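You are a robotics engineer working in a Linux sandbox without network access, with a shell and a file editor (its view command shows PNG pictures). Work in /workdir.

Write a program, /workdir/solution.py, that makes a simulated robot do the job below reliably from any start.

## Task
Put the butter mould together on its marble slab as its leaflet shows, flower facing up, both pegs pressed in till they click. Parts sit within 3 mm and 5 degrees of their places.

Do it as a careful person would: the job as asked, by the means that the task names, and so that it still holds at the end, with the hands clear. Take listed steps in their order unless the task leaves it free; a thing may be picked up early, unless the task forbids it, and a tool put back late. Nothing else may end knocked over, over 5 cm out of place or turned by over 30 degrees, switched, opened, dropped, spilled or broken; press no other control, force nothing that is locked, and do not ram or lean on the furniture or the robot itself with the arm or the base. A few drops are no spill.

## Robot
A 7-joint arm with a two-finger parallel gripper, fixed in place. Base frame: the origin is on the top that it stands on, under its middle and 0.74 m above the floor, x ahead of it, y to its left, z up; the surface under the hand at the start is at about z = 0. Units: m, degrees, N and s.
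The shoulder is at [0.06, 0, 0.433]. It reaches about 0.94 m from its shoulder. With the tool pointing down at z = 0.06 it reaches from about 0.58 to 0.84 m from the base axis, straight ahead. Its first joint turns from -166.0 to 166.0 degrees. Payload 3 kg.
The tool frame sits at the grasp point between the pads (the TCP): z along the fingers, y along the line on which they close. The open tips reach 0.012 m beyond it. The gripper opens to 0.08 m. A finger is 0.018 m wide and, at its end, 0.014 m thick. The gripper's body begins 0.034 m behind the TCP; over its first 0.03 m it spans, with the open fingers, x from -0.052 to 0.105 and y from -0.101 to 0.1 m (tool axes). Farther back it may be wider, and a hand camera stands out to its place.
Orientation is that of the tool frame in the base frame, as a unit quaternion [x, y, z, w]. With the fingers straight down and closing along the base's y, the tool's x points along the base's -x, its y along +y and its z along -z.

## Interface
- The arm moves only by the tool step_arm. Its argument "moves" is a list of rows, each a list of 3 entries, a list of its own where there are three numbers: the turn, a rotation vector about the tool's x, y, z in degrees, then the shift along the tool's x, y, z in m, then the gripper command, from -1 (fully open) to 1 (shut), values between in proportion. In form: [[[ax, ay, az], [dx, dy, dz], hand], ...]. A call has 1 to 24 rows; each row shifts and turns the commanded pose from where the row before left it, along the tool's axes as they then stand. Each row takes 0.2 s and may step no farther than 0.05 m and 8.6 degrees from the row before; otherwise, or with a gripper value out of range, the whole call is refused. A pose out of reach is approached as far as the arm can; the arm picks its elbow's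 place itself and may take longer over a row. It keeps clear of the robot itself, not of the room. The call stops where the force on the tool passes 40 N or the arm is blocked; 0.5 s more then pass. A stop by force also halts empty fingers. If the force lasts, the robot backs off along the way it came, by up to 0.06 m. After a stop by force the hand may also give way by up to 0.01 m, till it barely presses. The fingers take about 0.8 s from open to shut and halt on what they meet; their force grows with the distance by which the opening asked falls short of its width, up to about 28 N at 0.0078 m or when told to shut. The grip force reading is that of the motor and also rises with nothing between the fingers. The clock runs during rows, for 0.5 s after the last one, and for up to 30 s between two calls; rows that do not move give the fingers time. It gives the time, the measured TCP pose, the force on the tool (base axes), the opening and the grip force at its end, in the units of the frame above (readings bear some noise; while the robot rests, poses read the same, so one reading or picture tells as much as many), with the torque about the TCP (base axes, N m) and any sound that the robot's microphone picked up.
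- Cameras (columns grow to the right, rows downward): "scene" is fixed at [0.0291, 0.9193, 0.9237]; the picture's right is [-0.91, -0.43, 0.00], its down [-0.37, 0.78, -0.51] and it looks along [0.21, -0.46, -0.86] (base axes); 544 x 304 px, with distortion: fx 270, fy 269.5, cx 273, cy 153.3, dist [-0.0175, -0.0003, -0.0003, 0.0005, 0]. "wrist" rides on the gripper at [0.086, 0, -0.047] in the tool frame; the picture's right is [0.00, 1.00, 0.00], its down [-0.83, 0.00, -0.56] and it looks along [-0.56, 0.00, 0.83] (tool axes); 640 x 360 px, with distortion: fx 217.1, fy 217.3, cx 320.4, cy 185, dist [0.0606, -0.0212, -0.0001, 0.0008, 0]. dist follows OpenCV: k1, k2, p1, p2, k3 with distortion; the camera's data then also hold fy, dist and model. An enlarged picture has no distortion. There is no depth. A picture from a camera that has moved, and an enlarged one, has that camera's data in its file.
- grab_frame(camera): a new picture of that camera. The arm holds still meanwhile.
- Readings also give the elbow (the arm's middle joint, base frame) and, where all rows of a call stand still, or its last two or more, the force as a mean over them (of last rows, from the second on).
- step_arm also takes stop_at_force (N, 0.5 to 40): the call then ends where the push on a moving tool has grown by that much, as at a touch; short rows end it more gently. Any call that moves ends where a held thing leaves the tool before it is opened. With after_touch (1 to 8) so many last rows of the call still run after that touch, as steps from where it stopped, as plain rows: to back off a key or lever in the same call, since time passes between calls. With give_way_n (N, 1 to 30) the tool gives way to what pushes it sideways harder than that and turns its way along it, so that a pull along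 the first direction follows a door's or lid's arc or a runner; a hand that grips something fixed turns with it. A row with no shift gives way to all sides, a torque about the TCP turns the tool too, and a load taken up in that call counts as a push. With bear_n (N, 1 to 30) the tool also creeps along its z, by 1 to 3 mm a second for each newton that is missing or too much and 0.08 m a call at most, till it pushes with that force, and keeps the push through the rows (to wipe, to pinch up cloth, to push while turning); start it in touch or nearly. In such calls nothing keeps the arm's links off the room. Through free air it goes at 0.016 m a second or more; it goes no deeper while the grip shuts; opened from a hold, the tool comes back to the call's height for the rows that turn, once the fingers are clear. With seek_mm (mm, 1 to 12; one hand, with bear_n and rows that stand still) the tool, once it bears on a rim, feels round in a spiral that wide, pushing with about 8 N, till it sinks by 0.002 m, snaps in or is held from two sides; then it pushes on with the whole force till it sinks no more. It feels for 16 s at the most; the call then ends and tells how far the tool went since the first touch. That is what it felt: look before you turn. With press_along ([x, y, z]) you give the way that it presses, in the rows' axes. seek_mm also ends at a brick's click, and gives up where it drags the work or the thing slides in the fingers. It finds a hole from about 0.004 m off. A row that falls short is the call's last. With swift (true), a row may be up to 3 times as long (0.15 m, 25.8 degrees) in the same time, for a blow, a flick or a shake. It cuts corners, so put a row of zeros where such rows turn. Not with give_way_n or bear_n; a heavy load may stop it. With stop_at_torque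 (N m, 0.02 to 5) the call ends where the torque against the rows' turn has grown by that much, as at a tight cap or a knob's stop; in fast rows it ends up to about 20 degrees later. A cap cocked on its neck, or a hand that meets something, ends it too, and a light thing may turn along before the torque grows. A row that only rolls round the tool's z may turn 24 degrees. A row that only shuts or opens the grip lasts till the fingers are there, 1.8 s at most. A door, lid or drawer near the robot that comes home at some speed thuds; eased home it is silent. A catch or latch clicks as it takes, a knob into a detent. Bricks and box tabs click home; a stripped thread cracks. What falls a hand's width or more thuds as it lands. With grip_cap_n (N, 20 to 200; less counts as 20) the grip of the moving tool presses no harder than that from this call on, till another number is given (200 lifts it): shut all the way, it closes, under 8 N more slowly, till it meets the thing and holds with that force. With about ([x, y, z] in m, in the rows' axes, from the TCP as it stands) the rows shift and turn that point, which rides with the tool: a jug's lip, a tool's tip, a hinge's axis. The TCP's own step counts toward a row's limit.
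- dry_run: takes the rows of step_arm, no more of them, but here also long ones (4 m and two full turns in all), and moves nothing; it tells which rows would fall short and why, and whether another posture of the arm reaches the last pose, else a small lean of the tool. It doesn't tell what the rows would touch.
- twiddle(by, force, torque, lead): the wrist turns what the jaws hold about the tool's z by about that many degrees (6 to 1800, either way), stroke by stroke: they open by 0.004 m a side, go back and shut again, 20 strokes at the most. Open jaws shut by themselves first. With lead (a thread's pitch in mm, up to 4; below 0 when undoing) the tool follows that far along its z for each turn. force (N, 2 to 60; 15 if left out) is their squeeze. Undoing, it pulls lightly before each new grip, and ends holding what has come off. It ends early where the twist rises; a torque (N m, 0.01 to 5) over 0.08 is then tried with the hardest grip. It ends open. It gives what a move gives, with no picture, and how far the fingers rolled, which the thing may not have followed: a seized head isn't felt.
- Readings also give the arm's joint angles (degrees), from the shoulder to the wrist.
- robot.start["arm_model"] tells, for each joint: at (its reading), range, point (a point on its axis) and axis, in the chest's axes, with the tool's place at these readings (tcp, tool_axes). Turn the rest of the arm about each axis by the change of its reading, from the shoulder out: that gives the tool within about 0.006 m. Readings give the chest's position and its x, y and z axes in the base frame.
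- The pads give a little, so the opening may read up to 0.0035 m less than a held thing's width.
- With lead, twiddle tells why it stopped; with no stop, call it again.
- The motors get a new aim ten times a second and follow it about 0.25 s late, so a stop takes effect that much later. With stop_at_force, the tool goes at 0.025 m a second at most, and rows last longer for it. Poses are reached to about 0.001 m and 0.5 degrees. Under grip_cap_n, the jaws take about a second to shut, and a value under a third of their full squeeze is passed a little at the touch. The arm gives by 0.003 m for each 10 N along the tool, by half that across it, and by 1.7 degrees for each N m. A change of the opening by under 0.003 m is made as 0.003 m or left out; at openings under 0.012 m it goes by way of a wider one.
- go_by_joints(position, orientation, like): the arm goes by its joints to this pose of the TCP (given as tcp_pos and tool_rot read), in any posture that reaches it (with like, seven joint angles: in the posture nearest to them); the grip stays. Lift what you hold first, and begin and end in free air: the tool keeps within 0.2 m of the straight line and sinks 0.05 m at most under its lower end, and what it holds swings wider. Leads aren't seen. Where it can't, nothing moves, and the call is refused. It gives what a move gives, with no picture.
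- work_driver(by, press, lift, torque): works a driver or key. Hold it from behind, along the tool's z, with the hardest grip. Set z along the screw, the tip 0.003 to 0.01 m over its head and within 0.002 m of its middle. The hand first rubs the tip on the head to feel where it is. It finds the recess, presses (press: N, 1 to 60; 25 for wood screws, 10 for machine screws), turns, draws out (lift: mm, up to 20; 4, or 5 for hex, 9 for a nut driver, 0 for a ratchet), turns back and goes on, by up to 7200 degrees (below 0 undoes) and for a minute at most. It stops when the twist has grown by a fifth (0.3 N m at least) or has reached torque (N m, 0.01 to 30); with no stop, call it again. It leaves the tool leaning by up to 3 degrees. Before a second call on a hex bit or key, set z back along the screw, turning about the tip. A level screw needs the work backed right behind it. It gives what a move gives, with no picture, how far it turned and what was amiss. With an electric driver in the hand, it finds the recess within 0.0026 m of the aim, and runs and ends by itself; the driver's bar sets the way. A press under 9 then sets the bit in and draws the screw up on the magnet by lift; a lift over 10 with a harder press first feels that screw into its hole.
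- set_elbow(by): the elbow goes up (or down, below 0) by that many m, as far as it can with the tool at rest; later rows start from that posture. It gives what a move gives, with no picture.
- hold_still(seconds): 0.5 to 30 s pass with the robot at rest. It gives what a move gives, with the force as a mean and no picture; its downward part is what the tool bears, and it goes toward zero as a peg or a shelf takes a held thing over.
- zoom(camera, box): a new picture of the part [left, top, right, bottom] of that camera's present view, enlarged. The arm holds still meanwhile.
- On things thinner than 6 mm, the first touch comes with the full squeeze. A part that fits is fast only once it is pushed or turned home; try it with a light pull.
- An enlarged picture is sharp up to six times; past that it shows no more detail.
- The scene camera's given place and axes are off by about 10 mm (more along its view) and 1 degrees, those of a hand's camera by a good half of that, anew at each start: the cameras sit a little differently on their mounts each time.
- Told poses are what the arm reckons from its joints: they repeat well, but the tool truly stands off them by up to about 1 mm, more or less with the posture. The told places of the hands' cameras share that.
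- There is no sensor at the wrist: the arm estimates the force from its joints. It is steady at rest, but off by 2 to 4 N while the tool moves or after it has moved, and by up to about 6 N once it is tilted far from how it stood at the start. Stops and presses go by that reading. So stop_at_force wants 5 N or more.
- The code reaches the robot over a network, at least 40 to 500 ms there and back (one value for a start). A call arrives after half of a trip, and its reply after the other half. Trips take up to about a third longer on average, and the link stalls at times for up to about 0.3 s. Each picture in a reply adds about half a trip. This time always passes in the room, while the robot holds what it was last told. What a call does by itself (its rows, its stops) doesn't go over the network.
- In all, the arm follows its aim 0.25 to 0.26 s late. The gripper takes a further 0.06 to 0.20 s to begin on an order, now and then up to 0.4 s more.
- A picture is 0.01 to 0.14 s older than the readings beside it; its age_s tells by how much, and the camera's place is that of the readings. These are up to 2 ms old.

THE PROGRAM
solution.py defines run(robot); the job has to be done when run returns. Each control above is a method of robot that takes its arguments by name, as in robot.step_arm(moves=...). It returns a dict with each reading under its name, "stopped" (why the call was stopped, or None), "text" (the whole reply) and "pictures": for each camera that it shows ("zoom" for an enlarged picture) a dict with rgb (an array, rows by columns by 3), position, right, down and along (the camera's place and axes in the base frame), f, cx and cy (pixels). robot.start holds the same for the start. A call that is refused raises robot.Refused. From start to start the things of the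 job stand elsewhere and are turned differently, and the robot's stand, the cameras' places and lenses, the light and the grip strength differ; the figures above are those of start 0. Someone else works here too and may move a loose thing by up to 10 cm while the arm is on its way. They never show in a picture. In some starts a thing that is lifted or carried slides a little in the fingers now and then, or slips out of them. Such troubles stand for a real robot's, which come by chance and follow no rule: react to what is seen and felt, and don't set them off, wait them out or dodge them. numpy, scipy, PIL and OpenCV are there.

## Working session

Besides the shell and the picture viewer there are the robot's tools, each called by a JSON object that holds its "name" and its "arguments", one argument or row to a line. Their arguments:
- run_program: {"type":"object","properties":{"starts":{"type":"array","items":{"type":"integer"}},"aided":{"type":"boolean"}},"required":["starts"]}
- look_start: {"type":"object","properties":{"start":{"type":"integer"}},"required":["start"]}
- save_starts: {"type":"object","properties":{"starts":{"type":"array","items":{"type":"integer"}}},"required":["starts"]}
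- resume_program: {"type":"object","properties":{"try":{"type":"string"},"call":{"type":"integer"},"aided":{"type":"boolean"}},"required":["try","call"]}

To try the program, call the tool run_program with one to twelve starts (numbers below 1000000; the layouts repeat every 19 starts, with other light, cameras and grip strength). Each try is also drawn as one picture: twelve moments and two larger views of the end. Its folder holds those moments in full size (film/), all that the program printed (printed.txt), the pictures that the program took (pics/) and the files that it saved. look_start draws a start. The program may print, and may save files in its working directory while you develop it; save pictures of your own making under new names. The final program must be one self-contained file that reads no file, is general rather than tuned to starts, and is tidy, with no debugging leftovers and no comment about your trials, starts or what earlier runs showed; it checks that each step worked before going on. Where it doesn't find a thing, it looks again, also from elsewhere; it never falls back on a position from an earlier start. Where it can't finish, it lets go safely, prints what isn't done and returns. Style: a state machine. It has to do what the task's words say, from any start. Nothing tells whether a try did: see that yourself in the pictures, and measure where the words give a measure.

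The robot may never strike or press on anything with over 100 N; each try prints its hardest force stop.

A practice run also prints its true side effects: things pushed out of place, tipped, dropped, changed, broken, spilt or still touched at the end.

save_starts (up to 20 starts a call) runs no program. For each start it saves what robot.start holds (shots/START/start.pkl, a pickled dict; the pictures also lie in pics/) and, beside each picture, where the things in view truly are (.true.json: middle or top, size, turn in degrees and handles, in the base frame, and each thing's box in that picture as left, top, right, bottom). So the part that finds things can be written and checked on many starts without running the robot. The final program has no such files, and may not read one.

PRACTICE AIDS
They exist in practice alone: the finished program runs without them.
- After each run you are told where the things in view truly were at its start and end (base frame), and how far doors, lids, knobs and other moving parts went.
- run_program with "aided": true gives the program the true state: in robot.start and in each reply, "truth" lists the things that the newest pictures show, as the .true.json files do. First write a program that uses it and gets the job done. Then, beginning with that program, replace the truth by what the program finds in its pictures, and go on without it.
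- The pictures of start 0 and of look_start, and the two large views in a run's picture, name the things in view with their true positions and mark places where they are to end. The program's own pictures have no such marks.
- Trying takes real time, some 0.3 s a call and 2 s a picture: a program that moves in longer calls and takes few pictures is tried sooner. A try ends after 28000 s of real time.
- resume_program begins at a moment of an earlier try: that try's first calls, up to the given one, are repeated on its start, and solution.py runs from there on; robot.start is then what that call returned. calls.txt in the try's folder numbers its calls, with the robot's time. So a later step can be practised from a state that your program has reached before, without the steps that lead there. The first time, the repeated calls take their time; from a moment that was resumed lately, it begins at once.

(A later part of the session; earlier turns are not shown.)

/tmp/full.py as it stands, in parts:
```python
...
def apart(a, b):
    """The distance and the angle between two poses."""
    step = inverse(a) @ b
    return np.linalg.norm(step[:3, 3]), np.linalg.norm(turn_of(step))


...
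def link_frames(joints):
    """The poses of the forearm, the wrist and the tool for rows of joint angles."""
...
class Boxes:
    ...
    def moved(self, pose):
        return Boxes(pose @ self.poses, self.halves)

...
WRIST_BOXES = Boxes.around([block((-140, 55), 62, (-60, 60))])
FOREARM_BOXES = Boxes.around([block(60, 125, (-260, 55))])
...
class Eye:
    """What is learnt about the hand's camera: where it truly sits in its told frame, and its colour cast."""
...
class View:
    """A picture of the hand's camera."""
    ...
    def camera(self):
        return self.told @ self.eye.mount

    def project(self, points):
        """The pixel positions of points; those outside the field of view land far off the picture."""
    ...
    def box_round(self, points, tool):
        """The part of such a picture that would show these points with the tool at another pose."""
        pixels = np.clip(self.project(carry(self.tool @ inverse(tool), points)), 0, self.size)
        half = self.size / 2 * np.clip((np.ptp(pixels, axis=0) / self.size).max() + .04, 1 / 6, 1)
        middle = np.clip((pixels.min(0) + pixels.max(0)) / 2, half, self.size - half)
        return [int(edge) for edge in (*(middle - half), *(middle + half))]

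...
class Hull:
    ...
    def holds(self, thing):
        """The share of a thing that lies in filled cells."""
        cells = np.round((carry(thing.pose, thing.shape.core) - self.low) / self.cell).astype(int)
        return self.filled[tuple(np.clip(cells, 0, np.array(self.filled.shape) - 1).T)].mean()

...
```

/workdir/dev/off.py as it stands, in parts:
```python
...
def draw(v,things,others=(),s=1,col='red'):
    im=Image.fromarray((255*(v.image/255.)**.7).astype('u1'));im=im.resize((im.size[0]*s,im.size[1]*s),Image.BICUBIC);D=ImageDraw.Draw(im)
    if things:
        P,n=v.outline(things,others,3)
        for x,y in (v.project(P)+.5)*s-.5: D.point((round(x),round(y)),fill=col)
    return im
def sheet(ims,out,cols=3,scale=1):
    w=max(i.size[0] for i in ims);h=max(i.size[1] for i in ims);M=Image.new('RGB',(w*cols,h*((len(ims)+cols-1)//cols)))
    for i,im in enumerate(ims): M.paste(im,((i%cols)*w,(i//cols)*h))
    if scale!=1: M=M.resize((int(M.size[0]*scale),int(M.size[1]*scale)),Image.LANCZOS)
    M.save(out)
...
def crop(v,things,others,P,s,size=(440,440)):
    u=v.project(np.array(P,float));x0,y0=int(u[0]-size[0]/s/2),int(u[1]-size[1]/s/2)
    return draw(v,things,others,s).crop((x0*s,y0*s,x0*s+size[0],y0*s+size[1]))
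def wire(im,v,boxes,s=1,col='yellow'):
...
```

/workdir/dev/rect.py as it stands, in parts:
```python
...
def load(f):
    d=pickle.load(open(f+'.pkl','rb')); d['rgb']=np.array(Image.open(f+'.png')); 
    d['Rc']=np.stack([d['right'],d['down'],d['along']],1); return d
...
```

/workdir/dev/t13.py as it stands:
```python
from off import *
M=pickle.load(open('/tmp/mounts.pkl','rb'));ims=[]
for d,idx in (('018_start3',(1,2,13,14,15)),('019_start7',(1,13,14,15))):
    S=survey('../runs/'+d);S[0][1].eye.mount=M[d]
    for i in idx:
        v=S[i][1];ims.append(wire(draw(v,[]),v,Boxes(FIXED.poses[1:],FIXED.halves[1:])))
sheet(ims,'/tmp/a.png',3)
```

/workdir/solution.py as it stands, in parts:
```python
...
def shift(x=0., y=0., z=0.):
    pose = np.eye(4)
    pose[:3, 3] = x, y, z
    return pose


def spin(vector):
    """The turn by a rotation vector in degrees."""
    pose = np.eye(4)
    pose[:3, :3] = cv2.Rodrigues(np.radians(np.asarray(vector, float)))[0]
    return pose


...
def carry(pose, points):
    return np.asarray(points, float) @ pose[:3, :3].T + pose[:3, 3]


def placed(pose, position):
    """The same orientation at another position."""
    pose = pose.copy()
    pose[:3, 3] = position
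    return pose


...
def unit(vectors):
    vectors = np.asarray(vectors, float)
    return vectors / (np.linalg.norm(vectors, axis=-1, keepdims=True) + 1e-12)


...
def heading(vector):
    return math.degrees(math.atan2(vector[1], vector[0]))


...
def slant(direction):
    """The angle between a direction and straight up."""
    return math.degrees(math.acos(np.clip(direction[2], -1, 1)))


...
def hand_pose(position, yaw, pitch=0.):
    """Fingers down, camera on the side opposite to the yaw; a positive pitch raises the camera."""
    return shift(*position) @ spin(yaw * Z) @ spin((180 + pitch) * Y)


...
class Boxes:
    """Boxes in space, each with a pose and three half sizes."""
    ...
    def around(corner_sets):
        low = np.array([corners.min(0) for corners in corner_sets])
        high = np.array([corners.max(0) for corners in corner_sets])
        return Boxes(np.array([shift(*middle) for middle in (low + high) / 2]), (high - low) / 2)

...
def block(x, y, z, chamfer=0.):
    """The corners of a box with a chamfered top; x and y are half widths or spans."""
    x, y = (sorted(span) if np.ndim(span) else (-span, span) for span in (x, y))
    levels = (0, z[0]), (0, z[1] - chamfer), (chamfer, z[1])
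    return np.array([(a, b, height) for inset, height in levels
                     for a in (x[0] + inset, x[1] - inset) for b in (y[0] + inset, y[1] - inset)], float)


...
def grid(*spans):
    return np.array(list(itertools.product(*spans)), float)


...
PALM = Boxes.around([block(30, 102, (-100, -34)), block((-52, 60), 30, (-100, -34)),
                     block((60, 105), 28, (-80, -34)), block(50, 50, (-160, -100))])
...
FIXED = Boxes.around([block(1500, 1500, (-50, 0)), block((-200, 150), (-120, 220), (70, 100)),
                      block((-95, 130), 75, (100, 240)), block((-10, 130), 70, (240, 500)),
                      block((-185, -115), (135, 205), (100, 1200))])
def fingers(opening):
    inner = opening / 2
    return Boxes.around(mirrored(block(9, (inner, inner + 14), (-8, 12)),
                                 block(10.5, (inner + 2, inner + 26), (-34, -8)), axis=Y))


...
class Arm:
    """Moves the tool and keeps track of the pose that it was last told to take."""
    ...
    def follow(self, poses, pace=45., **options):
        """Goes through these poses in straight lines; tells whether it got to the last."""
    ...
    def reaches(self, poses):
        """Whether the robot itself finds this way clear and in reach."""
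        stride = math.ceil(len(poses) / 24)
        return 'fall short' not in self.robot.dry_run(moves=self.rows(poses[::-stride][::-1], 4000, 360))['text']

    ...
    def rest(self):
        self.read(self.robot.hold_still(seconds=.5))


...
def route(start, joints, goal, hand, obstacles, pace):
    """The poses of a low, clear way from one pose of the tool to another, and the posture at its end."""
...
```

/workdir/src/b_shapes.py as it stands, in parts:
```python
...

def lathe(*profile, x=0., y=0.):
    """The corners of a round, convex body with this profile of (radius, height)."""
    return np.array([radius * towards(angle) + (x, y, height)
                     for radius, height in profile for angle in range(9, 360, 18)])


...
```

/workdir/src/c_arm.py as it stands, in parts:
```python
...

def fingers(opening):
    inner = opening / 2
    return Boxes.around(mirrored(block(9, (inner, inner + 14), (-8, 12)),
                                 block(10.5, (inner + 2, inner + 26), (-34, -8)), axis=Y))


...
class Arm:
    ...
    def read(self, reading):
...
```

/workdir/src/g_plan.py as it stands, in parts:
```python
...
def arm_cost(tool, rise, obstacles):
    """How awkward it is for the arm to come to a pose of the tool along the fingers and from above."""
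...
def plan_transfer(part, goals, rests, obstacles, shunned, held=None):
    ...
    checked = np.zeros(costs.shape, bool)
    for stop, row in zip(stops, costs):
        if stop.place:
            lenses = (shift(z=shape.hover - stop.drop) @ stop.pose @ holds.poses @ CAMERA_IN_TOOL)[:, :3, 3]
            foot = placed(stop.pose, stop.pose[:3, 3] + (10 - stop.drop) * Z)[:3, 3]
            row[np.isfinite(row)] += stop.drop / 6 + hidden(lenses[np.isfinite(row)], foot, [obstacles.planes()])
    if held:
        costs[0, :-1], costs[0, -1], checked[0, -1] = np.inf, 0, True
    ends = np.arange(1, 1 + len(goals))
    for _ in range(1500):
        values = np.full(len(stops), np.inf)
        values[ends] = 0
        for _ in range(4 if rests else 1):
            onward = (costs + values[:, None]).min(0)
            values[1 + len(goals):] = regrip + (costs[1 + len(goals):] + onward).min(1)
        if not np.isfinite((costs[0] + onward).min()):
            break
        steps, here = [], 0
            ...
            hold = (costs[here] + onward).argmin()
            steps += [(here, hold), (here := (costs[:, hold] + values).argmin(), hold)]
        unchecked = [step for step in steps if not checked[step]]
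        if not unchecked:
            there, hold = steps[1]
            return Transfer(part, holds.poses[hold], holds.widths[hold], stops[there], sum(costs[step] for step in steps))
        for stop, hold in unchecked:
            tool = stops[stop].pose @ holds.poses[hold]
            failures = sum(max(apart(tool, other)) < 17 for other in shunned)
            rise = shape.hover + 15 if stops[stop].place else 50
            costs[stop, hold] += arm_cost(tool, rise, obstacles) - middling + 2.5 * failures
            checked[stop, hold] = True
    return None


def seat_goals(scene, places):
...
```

View /tmp/a.png

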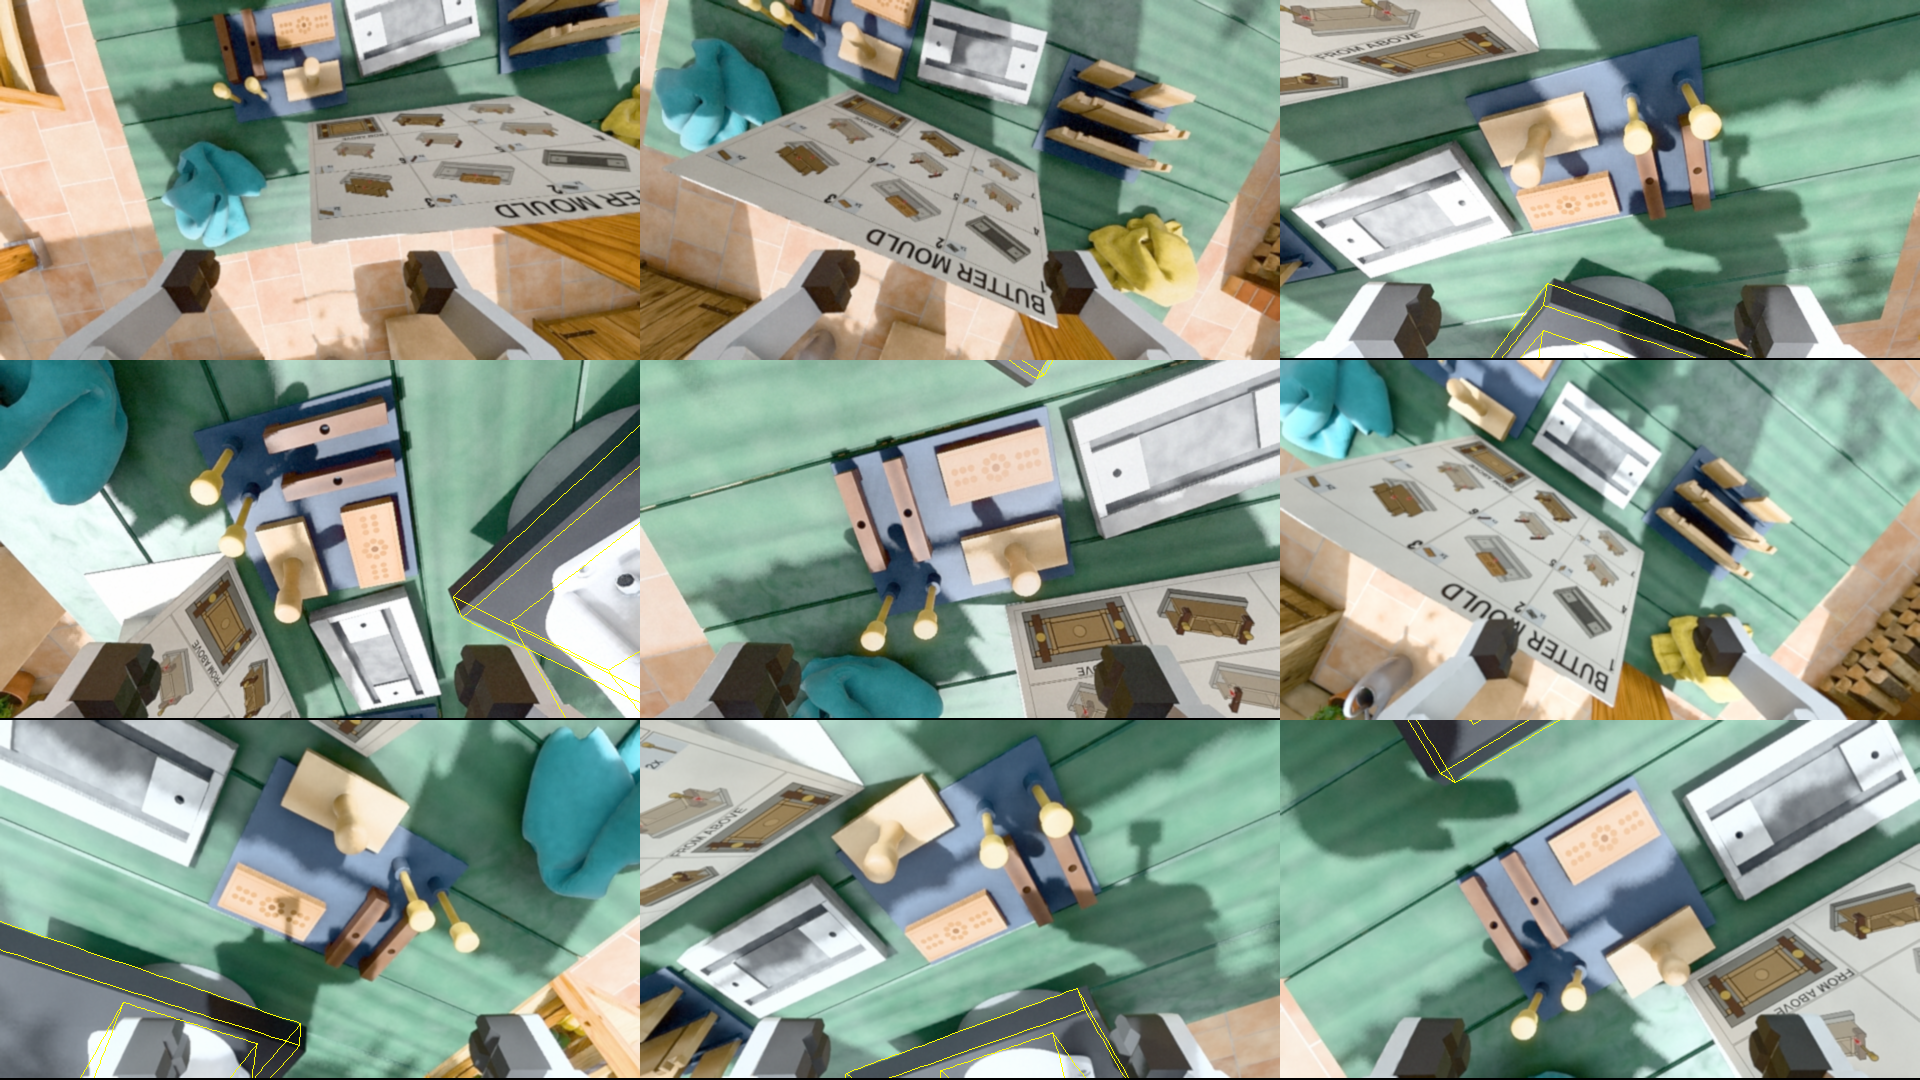

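View /tmp/b.png

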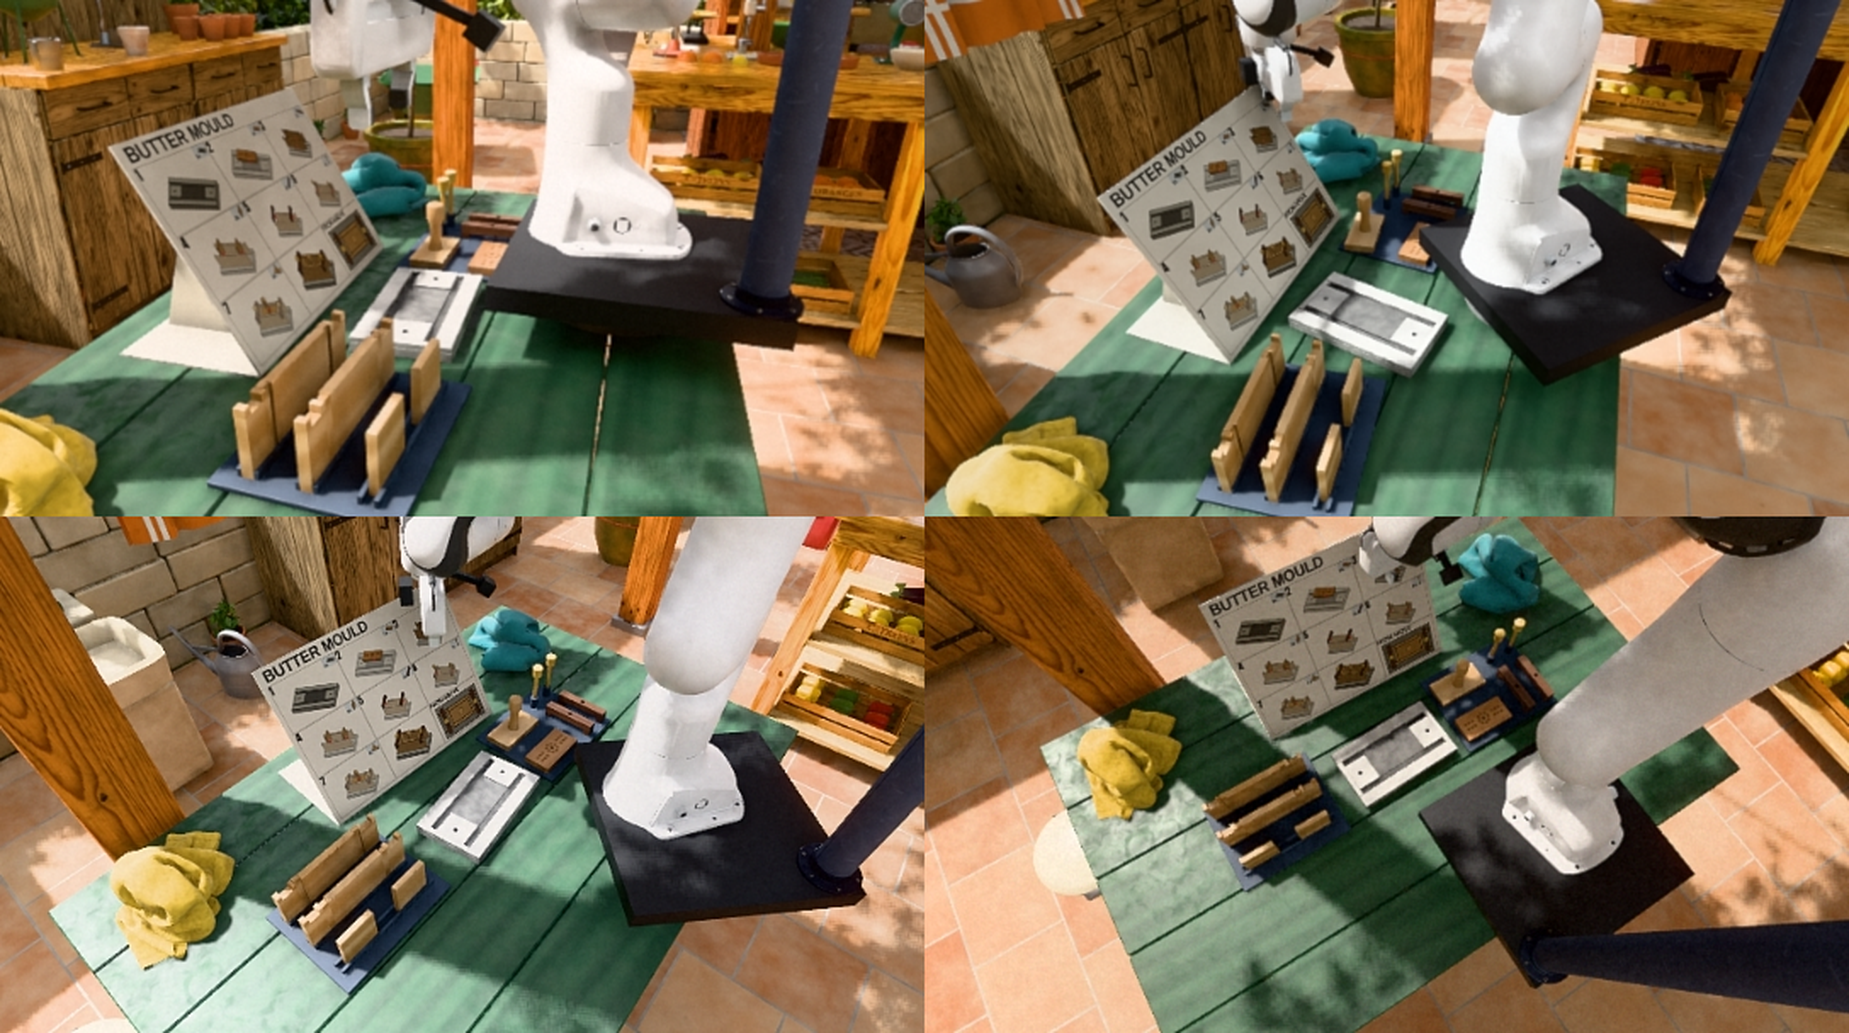

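```bash
cd /workdir; cat > dev/probe_hand.py <<'EOF'
import pickle
def run(robot):
    arm=Arm(robot); log=[]
    p=robot.start['pictures']['scene']; sv=View(p,80,Eye()); C=sv.camera[:3,3]; print(C)
    arm.follow([placed(arm.aim,[*arm.aim[:2,3],380])])
    hand=PALM+fingers(80); ob=FIXED+Boxes.around([block((380,1200),1200,(0,270)),block(1200,1200,(0,120))])
    P=np.array([300,330,215.])
    d=unit(C-P-60*Z); a=heading(d); el=90-slant(d)
    poses=[shift(*P)@spin(a*Z)@spin(-el*Y)@spin(k*Z)@spin(180*Y) for k in (0,90,-90)]
    poses+=[hand_pose(P,a+k) for k in (0,45,135)]
    poses+=[shift(*P)@spin(a*Z)@spin((90+25)*Y)@spin(k*Z) for k in (0,180)]
    for g in poses:
        try: way=route(arm.aim,arm.joints,g,hand,ob,45)
        except Trouble as e: print(e); continue
        if not arm.reaches(way): print('short'); continue
        arm.follow(way);arm.rest()
        for pts in (carry(arm.pose,grid((-60,110),(-105,105),(-130,15))),None):
            if pts is None: r=robot.grab_frame(camera='scene')['pictures']['scene']
            else: r=robot.zoom(camera='scene',box=sv.box_round(pts,sv.tool))['pictures']['zoom']
            log.append((r,arm.pose,arm.joints))
    pickle.dump(log,open('hand.pkl','wb'))
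EOF
cat src/*.py dev/probe_hand.py > solution.py
```

```text
(no output)
```

{"name": "run_program", "arguments": {
  "starts": [1]
}}

```text
start 1: the program ran to its end; ended at 70 s after 44 calls; force stops 0; side effects: none; picture: runs/020_start1/film.png
truly, at the start (base frame, m): grooved marble slab middle [0.253, 0.133, 0.012], turned -87.0 degrees; long mould board middle [0.242, 0.396, 0.047], turned -92.0 degrees; short mould board middle [0.184, 0.453, 0.043], turned -92.0 degrees; walnut yoke middle [0.219, -0.163, 0.022], turned -90.0 degrees; long mould board middle [0.302, 0.395, 0.047], turned 88.0 degrees; short mould board middle [0.181, 0.343, 0.043], turned -92.0 degrees; walnut yoke middle [0.219, -0.213, 0.022], turned -90.0 degrees; carved flower print middle [0.199, -0.066, 0.015], turned -90.0 degrees; butter plunger middle [0.294, -0.066, 0.054], turned -90.0 degrees; boxwood peg middle [0.309, -0.163, 0.06], turned -180.0 degrees; boxwood peg middle [0.309, -0.213, 0.06], turned -180.0 degrees; mould board rack middle [0.242, 0.396, 0.009], turned -92.0 degrees; butter mould leaflet middle [0.486, 0.121, 0.133], turned -89.0 degrees
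truly, at the end (base frame, m): grooved marble slab middle [0.253, 0.133, 0.012], turned -87.0 degrees; long mould board middle [0.242, 0.396, 0.047], turned -92.0 degrees; short mould board middle [0.184, 0.453, 0.043], turned -92.0 degrees; walnut yoke middle [0.219, -0.163, 0.022], turned -90.0 degrees; long mould board middle [0.302, 0.395, 0.047], turned 88.0 degrees; short mould board middle [0.181, 0.343, 0.043], turned -92.0 degrees; walnut yoke middle [0.219, -0.213, 0.022], turned -90.0 degrees; carved flower print middle [0.199, -0.066, 0.015], turned -90.0 degrees; butter plunger middle [0.294, -0.066, 0.054], turned -90.0 degrees; boxwood peg middle [0.309, -0.163, 0.06], turned -180.0 degrees; boxwood peg middle [0.309, -0.213, 0.06], turned -180.0 degrees; mould board rack middle [0.242, 0.396, 0.009], turned -92.0 degrees; butter mould leaflet middle [0.486, 0.121, 0.133], turned -89.0 degrees; yellow t-shirt middle [0.498, 0.589, 0.032], its own corners (two of the hem, then the upper outer ends) [[0.419, 0.584, 0.001], [0.491, 0.593, 0.001], [0.548, 0.491, 0.001], [0.444, 0.666, 0.001]], the middle of its top edge [0.582, 0.567, 0.005], 20% lying open
[-12.9 921.5 441.1]
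```

```bash
cd /workdir/dev; cat > t14.py <<'EOF'
from off import *
L=pickle.load(open('../runs/020_start1/hand.pkl','rb'));ims=[];w=[]
for i,(p,pose,q) in enumerate(L):
    v=View(p,80,Eye());im=draw(v,[])
    if i%2==0:
        wire(im,v,(PALM+fingers(80)).moved(pose));ims.append(im)
    else:
        f,wr,t=link_frames(q[None]);im=draw(v,[],s=3);wire(im,v,FOREARM_BOXES.moved(f[0]),3,'red');wire(im,v,WRIST_BOXES.moved(wr[0]),3,'cyan')
        u=v.project(wr[0][:3,3])*3;w.append(im.crop((int(u[0]-300),int(max(0,u[1]-250)),int(u[0]+300),int(max(0,u[1]-250)+560))))
print(len(ims),ims[0].size)
sheet(ims,'/tmp/a.png',3,1.1);sheet(w,'/tmp/b.png',3)
EOF
python t14.py
```

```text
8 (544, 307)
```

View /tmp/a.png

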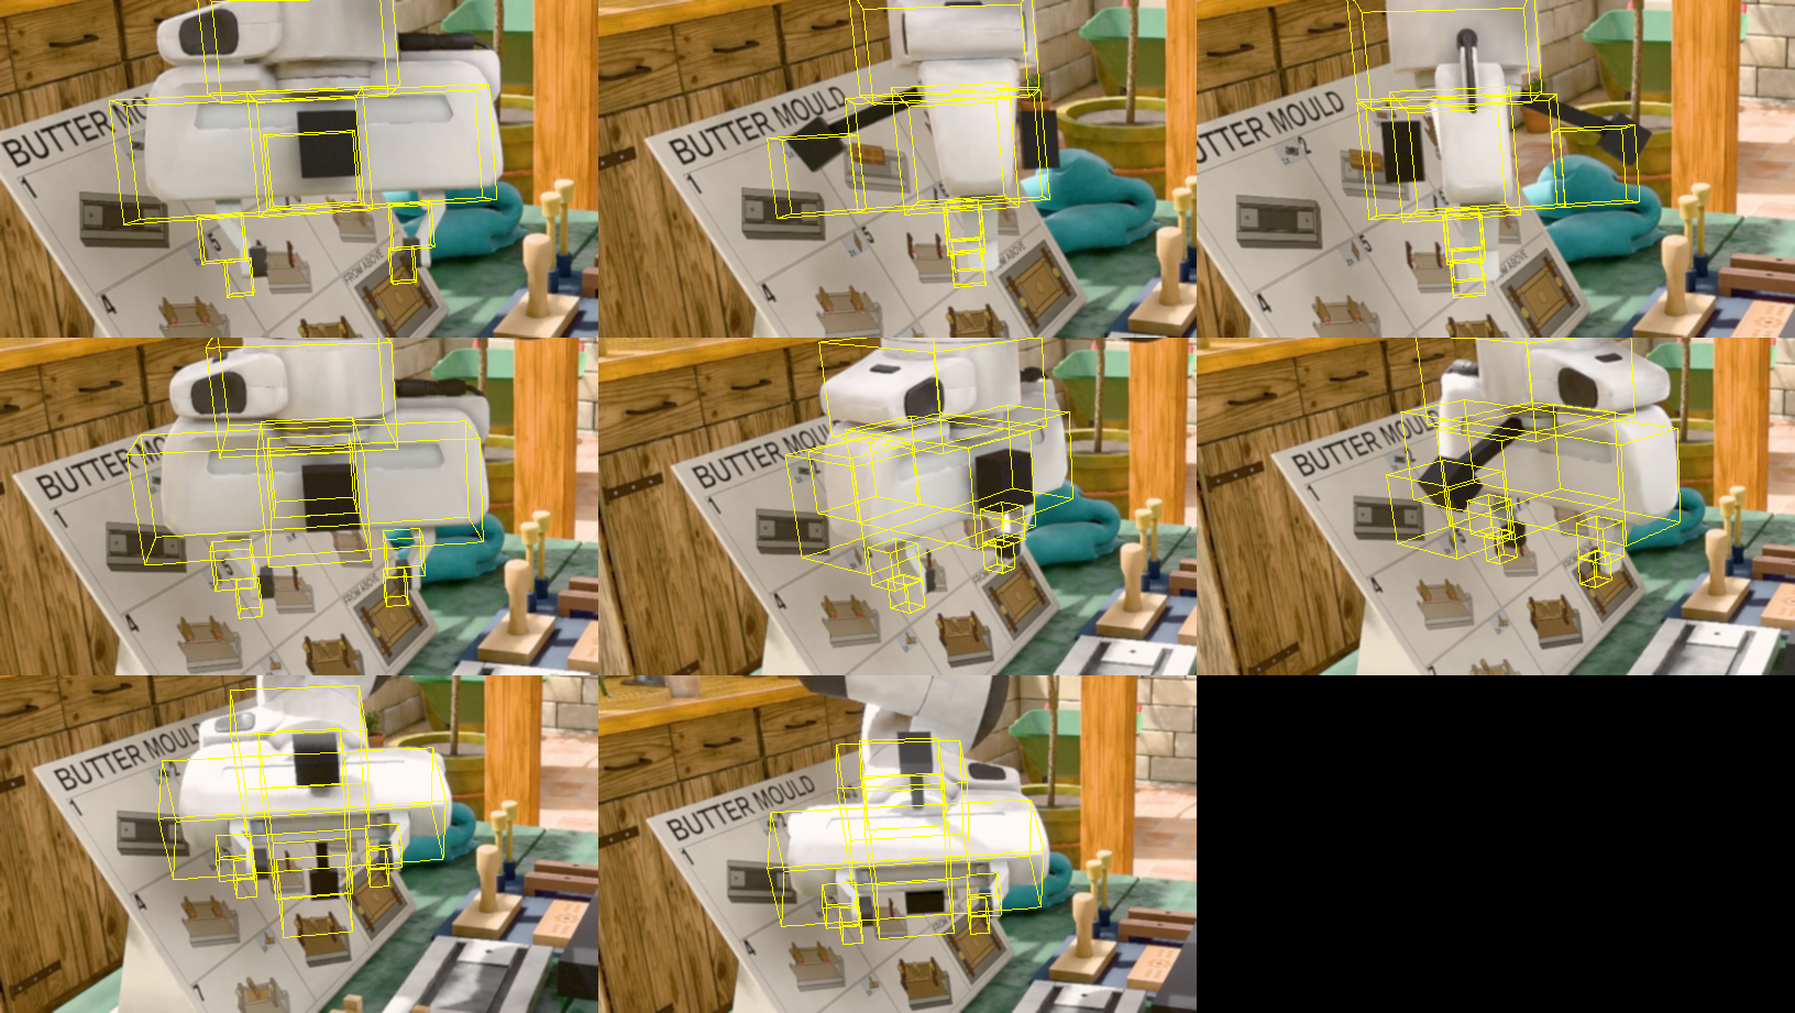

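```bash
cd /workdir; python - <<'EOF'
p='src/c_arm.py'; s=open(p).read()
a=s.index("PALM = "); b=s.index("def fingers")
s=s[:a]+'''PALM = Boxes.around([block(19, 102, (-62, -35)), block(26, 103, (-108, -62)), block(38, 98, (-150, -108)),
                     block(46, 46, (-165, -108)), block((-53, -26), 18, (-82, -42)),
                     block((72, 106), 16, (-74, -38)), block((26, 80), 8, (-102, -58))])
WRIST_BOXES = Boxes.around([block((-132, 48), (-52, 82), (-50, 50))])
FOREARM_BOXES = Boxes.around([block(52, (40, 128), (-130, 52)), block(55, (-55, 95), (-260, -100))])
FIXED = (Boxes.around([block(1500, 1500, (-50, 0)), block((-200, 150), (-120, 220), (70, 100)),
                       block((-95, 60), 85, (100, 240)), block((-185, -115), (135, 205), (100, 1200))])
         + pillar(108, (0, 70)).moved(shift(50)) + pillar(72, (100, 200)).moved(shift(60)) + pillar(57, (200, 490)).moved(shift(60)))


'''+s[b:]
open(p,'w').write(s)
p='src/b_shapes.py'; s=open(p).read()
s=s.replace('''def lathe(*profile''','''def pillar(radius, z):
    """Boxes that together make an upright eight-sided prism."""
    plank = Boxes.around([block(radius, radius * math.tan(math.pi / 8), z)])
    return sum((plank.moved(spin(angle * Z)) for angle in (45, 90, 135)), plank)


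def lathe(*profile''')
open(p,'w').write(s)
EOF
cd dev; cat > t14.py <<'EOF'
from off import *
L=pickle.load(open('../runs/020_start1/hand.pkl','rb'));ims=[];w=[]
e=Eye();e.mount=shift(-7,8,0)
for i,(p,pose,q) in enumerate(L):
    v=View(p,80,e);im=draw(v,[])
    if i%2==0:
        wire(im,v,(PALM+fingers(80)).moved(pose));ims.append(im)
    else:
        f,wr,t=link_frames(q[None]);im=draw(v,[],s=3);wire(im,v,FOREARM_BOXES.moved(f[0]),3,'red');wire(im,v,WRIST_BOXES.moved(wr[0]),3,'cyan');wire(im,v,Boxes(FIXED.poses[1:],FIXED.halves[1:]),3,'yellow')
        w.append(im.crop((300,0,1500,750)))
sheet(ims,'/tmp/a.png',3,1.1);sheet([w[i] for i in (0,2,6,7)],'/tmp/b.png',2,.75)
EOF
python t14.py; python t13.py
```

```text
(no output)
```

View /tmp/b.png

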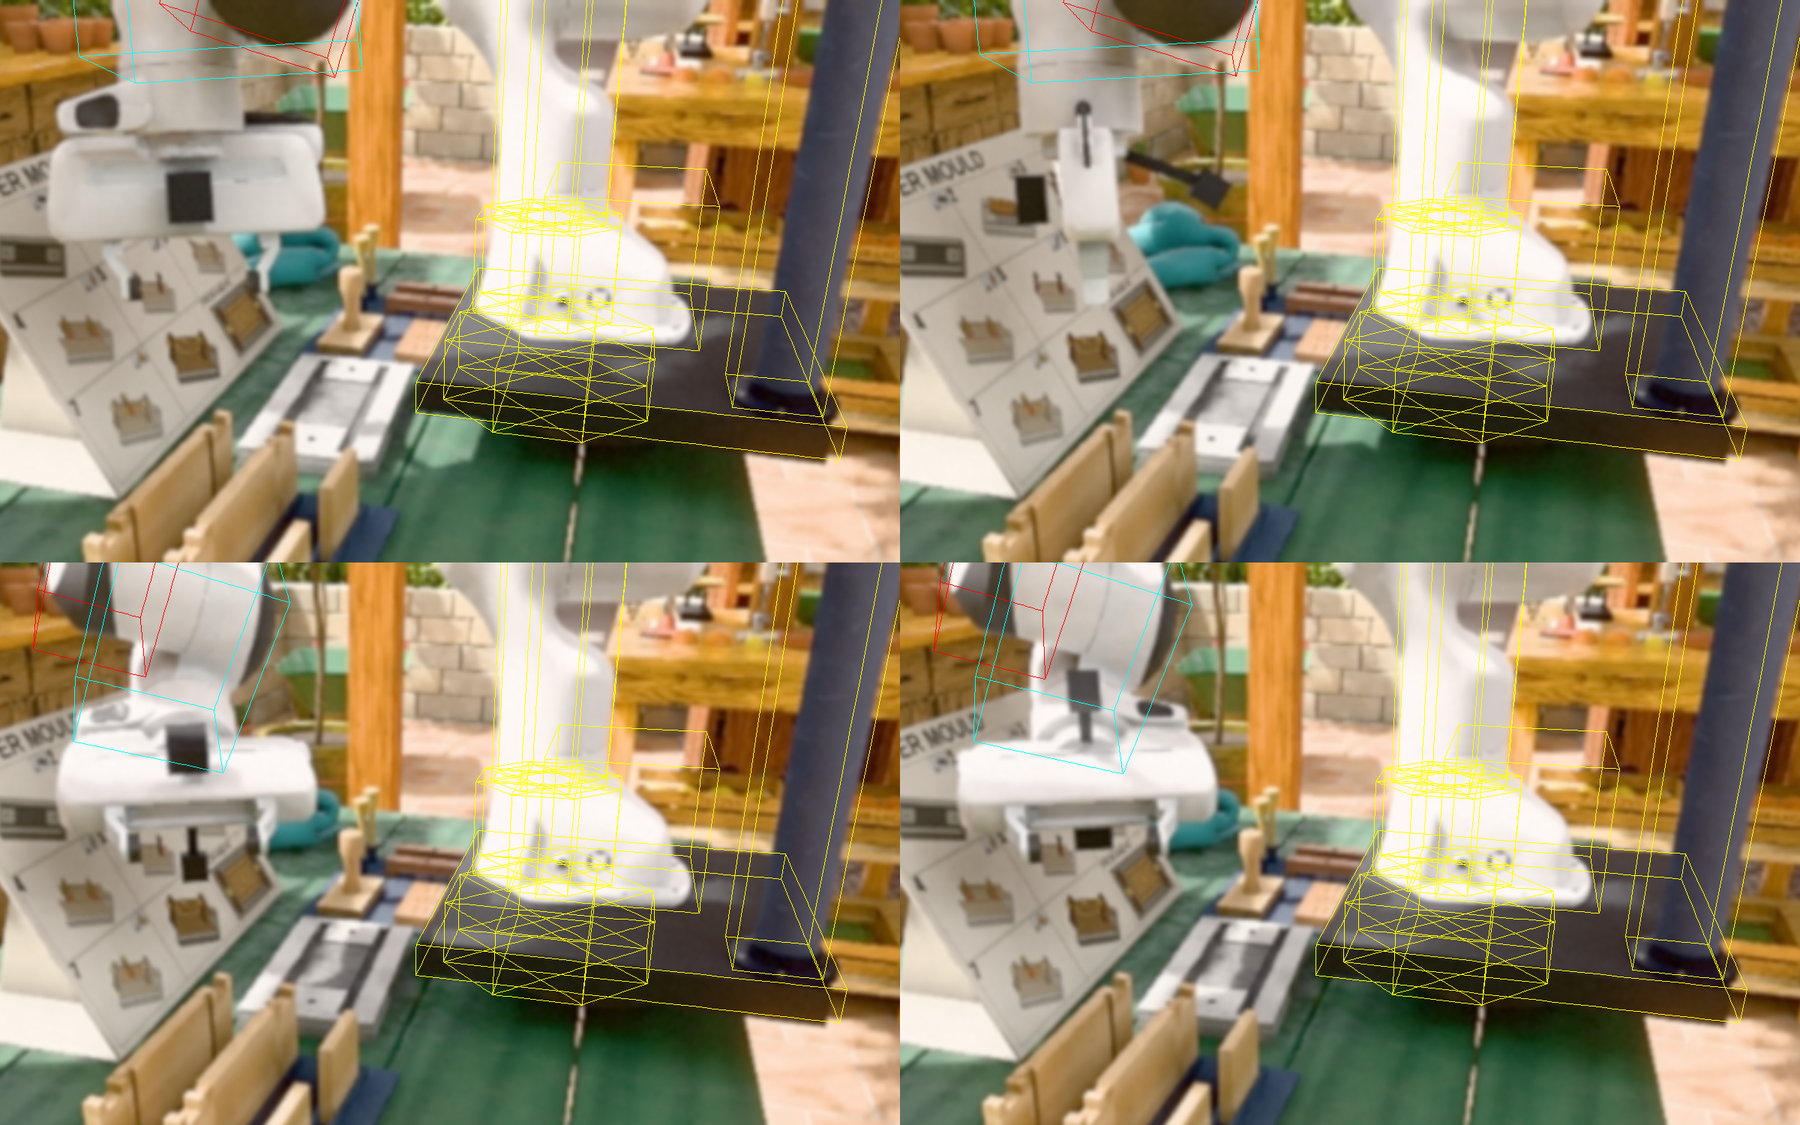

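```bash
cd /workdir; python - <<'EOF'
p='src/c_arm.py'; s=open(p).read()
s=s.replace("block((-132, 48), (-52, 82), (-50, 50))","block((-132, 48), 54, (-80, 50))")
open(p,'w').write(s)
p='src/g_plan.py'; s=open(p).read()
s=s.replace('''            failures = sum(max(apart(tool, other)) < 17 for other in shunned)
            rise = shape.hover + 15 if stops[stop].place else 50
            costs[stop, hold] += arm_cost(tool, rise, obstacles) - middling + 2.5 * failures
            checked[stop, hold] = True
''','''            failures = sum(max(apart(tool, other)) < 17 for other in shunned)
            rise = shape.hover + 15 if stops[stop].place else 50
            alike = np.isfinite(costs) & ~checked
            alike[alike] = np.abs(tools[alike[possible]] - tool).max((1, 2)) < .01
            costs[alike] += arm_cost(tool, rise, obstacles) - middling + 2.5 * failures
            checked |= alike
''')
s=s.replace('''    ends = np.arange(1, 1 + len(goals))
''','''    ends, possible = np.arange(1, 1 + len(goals)), np.isfinite(costs)
    tools = np.concatenate([stop.pose @ holds.poses[row] for stop, row in zip(stops, possible)])
''')
open(p,'w').write(s)
EOF
cd dev; python t11.py | tail -19
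```

```text
0 9s fl 2.3 (-42,17.5)t10d2 | lo 0.2 (0,66)t10 | lo 0.2 (0,66)t10 | sh 0.0 (0,58)t0 | sh 1.3 (10,64)t30 | yo 2.5 (-15,33)t10d5.5 | yo 3.1 (44,31)t10d3.5 | pe 2.0 (0,89)t0d9 | pe 2.1 (0,89)t0d9 | pl 0.0 (0,80)t0
1 15s flowe NONE | lo 1.7 (-15,66)t0 | lo 3.1 (15,66)t20 | sh 1.3 (-10,58)t10 | sh 1.7 (0,64)t30 | yo 3.3 (0,33)t10d5.5 | yo 7.1 (-30,33)t30d5.5 | pe 2.9 (0,89)t10d12 | pe 4.5 (0,89)t30d9 | pl 2.3 (0,76)t20
2 10s fl 2.4 (-42,17.5)t10d2 | lo 0.4 (0,66)t10 | lo 0.5 (15,66)t10 | sh 0.0 (0,58)t0 | sh 1.3 (10,64)t30 | yo 2.7 (0,33)t0d3.5 | yo 2.8 (0,33)t10d5.5 | pe 2.0 (0,89)t0d9 | pe 2.3 (0,89)t0d9 | pl 0.0 (0,80)t0
3 19s flowe NONE | lo 0.6 (0,66)t0 | lo 2.4 (15,66)t20 | sh 1.3 (0,58)t0 | sh 1.5 (-10,58)t10 | yo 2.5 (0,33)t0d3.5 | yo 3.8 (0,33)t10d5.5 | pe 3.1 (0,89)t0d9 | pe 3.4 (0,89)t20d9 | pl 1.3 (0,80)t10
4 18s flowe NONE | lo 0.2 (0,66)t0 | lo 0.8 (0,66)t0 | sh 0.1 (0,58)t0 | sh 1.8 (0,64)t20 | yo 2.1 (0,33)t0d3.5 | yo 6.0 (-30,33)t30d5.5 | pe 2.0 (0,89)t0d9 | pe 3.9 (0,89)t20d12 | pl 1.2 (0,80)t10
5 11s flowe NONE | lo 0.3 (0,66)t0 | lo 1.6 (15,66)t0 | sh 0.4 (0,58)t0 | sh 1.4 (-10,58)t10 | yo 2.7 (0,33)t0d3.5 | yo 3.8 (-15,33)t20d5.5 | pe 2.1 (0,89)t0d9 | pe 3.6 (0,89)t20d9 | pl 0.9 (0,80)t10
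6 10s fl 2.3 (-42,17.5)t10d2 | lo 0.4 (0,66)t10 | long  NONE | sh 0.0 (0,58)t0 | sh 1.3 (0,58)t20 | yo 2.4 (0,33)t0d3.5 | yo 3.3 (15,31)t0d5.5 | pe 2.0 (0,89)t0d9 | pe 2.1 (0,89)t0d9 | pl 0.0 (0,80)t0
7 9s flowe NONE | lo 0.2 (0,66)t0 | lo 1.1 (0,66)t0 | sh 0.0 (0,58)t0 | sh 1.1 (-10,58)t0 | yo 2.6 (0,33)t0d3.5 | yo 3.2 (0,33)t10d5.5 | pe 2.0 (0,89)t0d9 | pe 3.3 (0,89)t10d12 | pl 0.6 (0,80)t0
8 8s fl 4.0 (30,17.5)t0d2 | lo 0.5 (0,66)t0 | lo 0.1 (0,66)t0 | sh 0.0 (0,58)t0 | sh 0.0 (0,58)t0 | yo 3.7 (-15,33)t20d5.5 | yo 3.8 (0,33)t10d5.5 | pe 2.5 (0,89)t0d9 | pe 2.7 (0,89)t0d9 | pl 0.0 (0,80)t0
9 16s fl 2.6 (15,19.5)t10 | lo 0.6 (0,66)t0 | lo 2.6 (0,66)t20 | sh 1.3 (0,58)t0 | sh 1.0 (0,58)t20 | yo 2.4 (0,33)t0d3.5 | yo 4.0 (-15,33)t20d5.5 | pe 3.1 (0,89)t0d9 | pe 3.7 (0,89)t20d9 | pl 1.5 (0,76)t10
10 17s fl 4.7 (-42,17.5)t20d2 | lo 0.2 (0,66)t0 | lo 1.1 (0,66)t0 | sh 0.0 (0,58)t0 | sh 1.2 (0,58)t10 | yo 2.3 (0,33)t0d3.5 | yo 3.7 (0,33)t10d5.5 | pe 2.0 (0,89)t0d9 | pe 4.1 (0,89)t10d12 | pl 1.5 (-2,76)t0
11 10s fl 3.2 (-42,17.5)t10d2 | lo 0.6 (0,66)t0 | lo 0.0 (0,66)t0 | sh 0.0 (0,58)t0 | sh 0.0 (0,58)t0 | yo 3.6 (-15,33)t20d5.5 | yo 3.8 (0,33)t10d5.5 | pe 2.5 (0,89)t0d9 | pe 2.7 (0,89)t0d9 | pl 0.0 (0,80)t0
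12 10s flowe NONE | lo 0.1 (0,66)t0 | lo 11.6 (-86,58)t10 | sh 0.2 (0,58)t0 | sh 0.9 (0,58)t10 | yo 2.6 (0,33)t0d3.5 | yo 3.5 (0,33)t10d5.5 | pe 2.0 (0,89)t0d9 | pe 3.5 (0,89)t10d12 | pl 1.3 (0,80)t0
13 19s flowe NONE | lo 0.4 (0,66)t0 | lo 2.3 (15,66)t0 | sh 1.1 (0,58)t0 | sh 1.2 (-10,58)t10 | yo 2.5 (-30,33)t0d3.5 | yo 2.5 (-44,31)t10d3.5 | pe 2.8 (0,89)t0d9 | pe 3.7 (0,89)t20d12 | pl 1.0 (0,80)t10
14 9s flowe NONE | lo 0.0 (0,66)t0 | lo 0.3 (0,66)t0 | sh 0.0 (0,58)t0 | sh 0.1 (0,58)t0 | yo 3.1 (-15,33)t10d5.5 | yo 3.0 (0,33)t10d5.5 | pe 2.3 (0,89)t0d9 | pe 2.7 (0,89)t0d9 | pl 0.4 (0,80)t0
15 20s fl 2.2 (15,19.5)t10 | lo 1.4 (0,66)t0 | lo 1.2 (0,66)t10 | sh 0.5 (0,58)t0 | sh 2.9 (0,64)t40 | yo 2.0 (0,33)t0d3.5 | yoke NONE | pe 2.1 (0,89)t0d9 | pe 4.5 (-3,89)t30d12 | pl 1.8 (-3,80)t10
16 17s fl 4.3 (42,19.5)t0 | lo 0.2 (0,66)t0 | lo 1.9 (0,66)t0 | sh 0.4 (0,58)t0 | sh 1.2 (0,58)t10 | yo 1.8 (-15,33)t0d3.5 | yo 3.3 (0,33)t10d5.5 | pe 2.1 (0,89)t0d9 | pe 3.8 (0,89)t10d12 | pl 0.5 (0,80)t10
17 9s fl 1.6 (-15,17.5)t10d2 | lo 0.4 (0,66)t0 | lo 0.2 (0,66)t10 | sh 0.0 (0,58)t0 | sh 0.7 (0,64)t20 | yo 2.4 (0,33)t0d3.5 | yo 3.3 (15,31)t0d5.5 | pe 2.0 (0,89)t0d9 | pe 2.1 (0,89)t0d9 | pl 0.0 (0,80)t0
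18 20s flowe NONE | lo 1.0 (0,66)t20 | lo 2.1 (-15,66)t20 | sh 1.0 (0,58)t20 | sh 3.1 (-10,64)t30 | yo 3.1 (0,33)t10d5.5 | yoke NONE | pe 3.0 (0,89)t10d9 | pe 5.5 (2,89)t40d9 | pl 2.3 (2,76)t20
```

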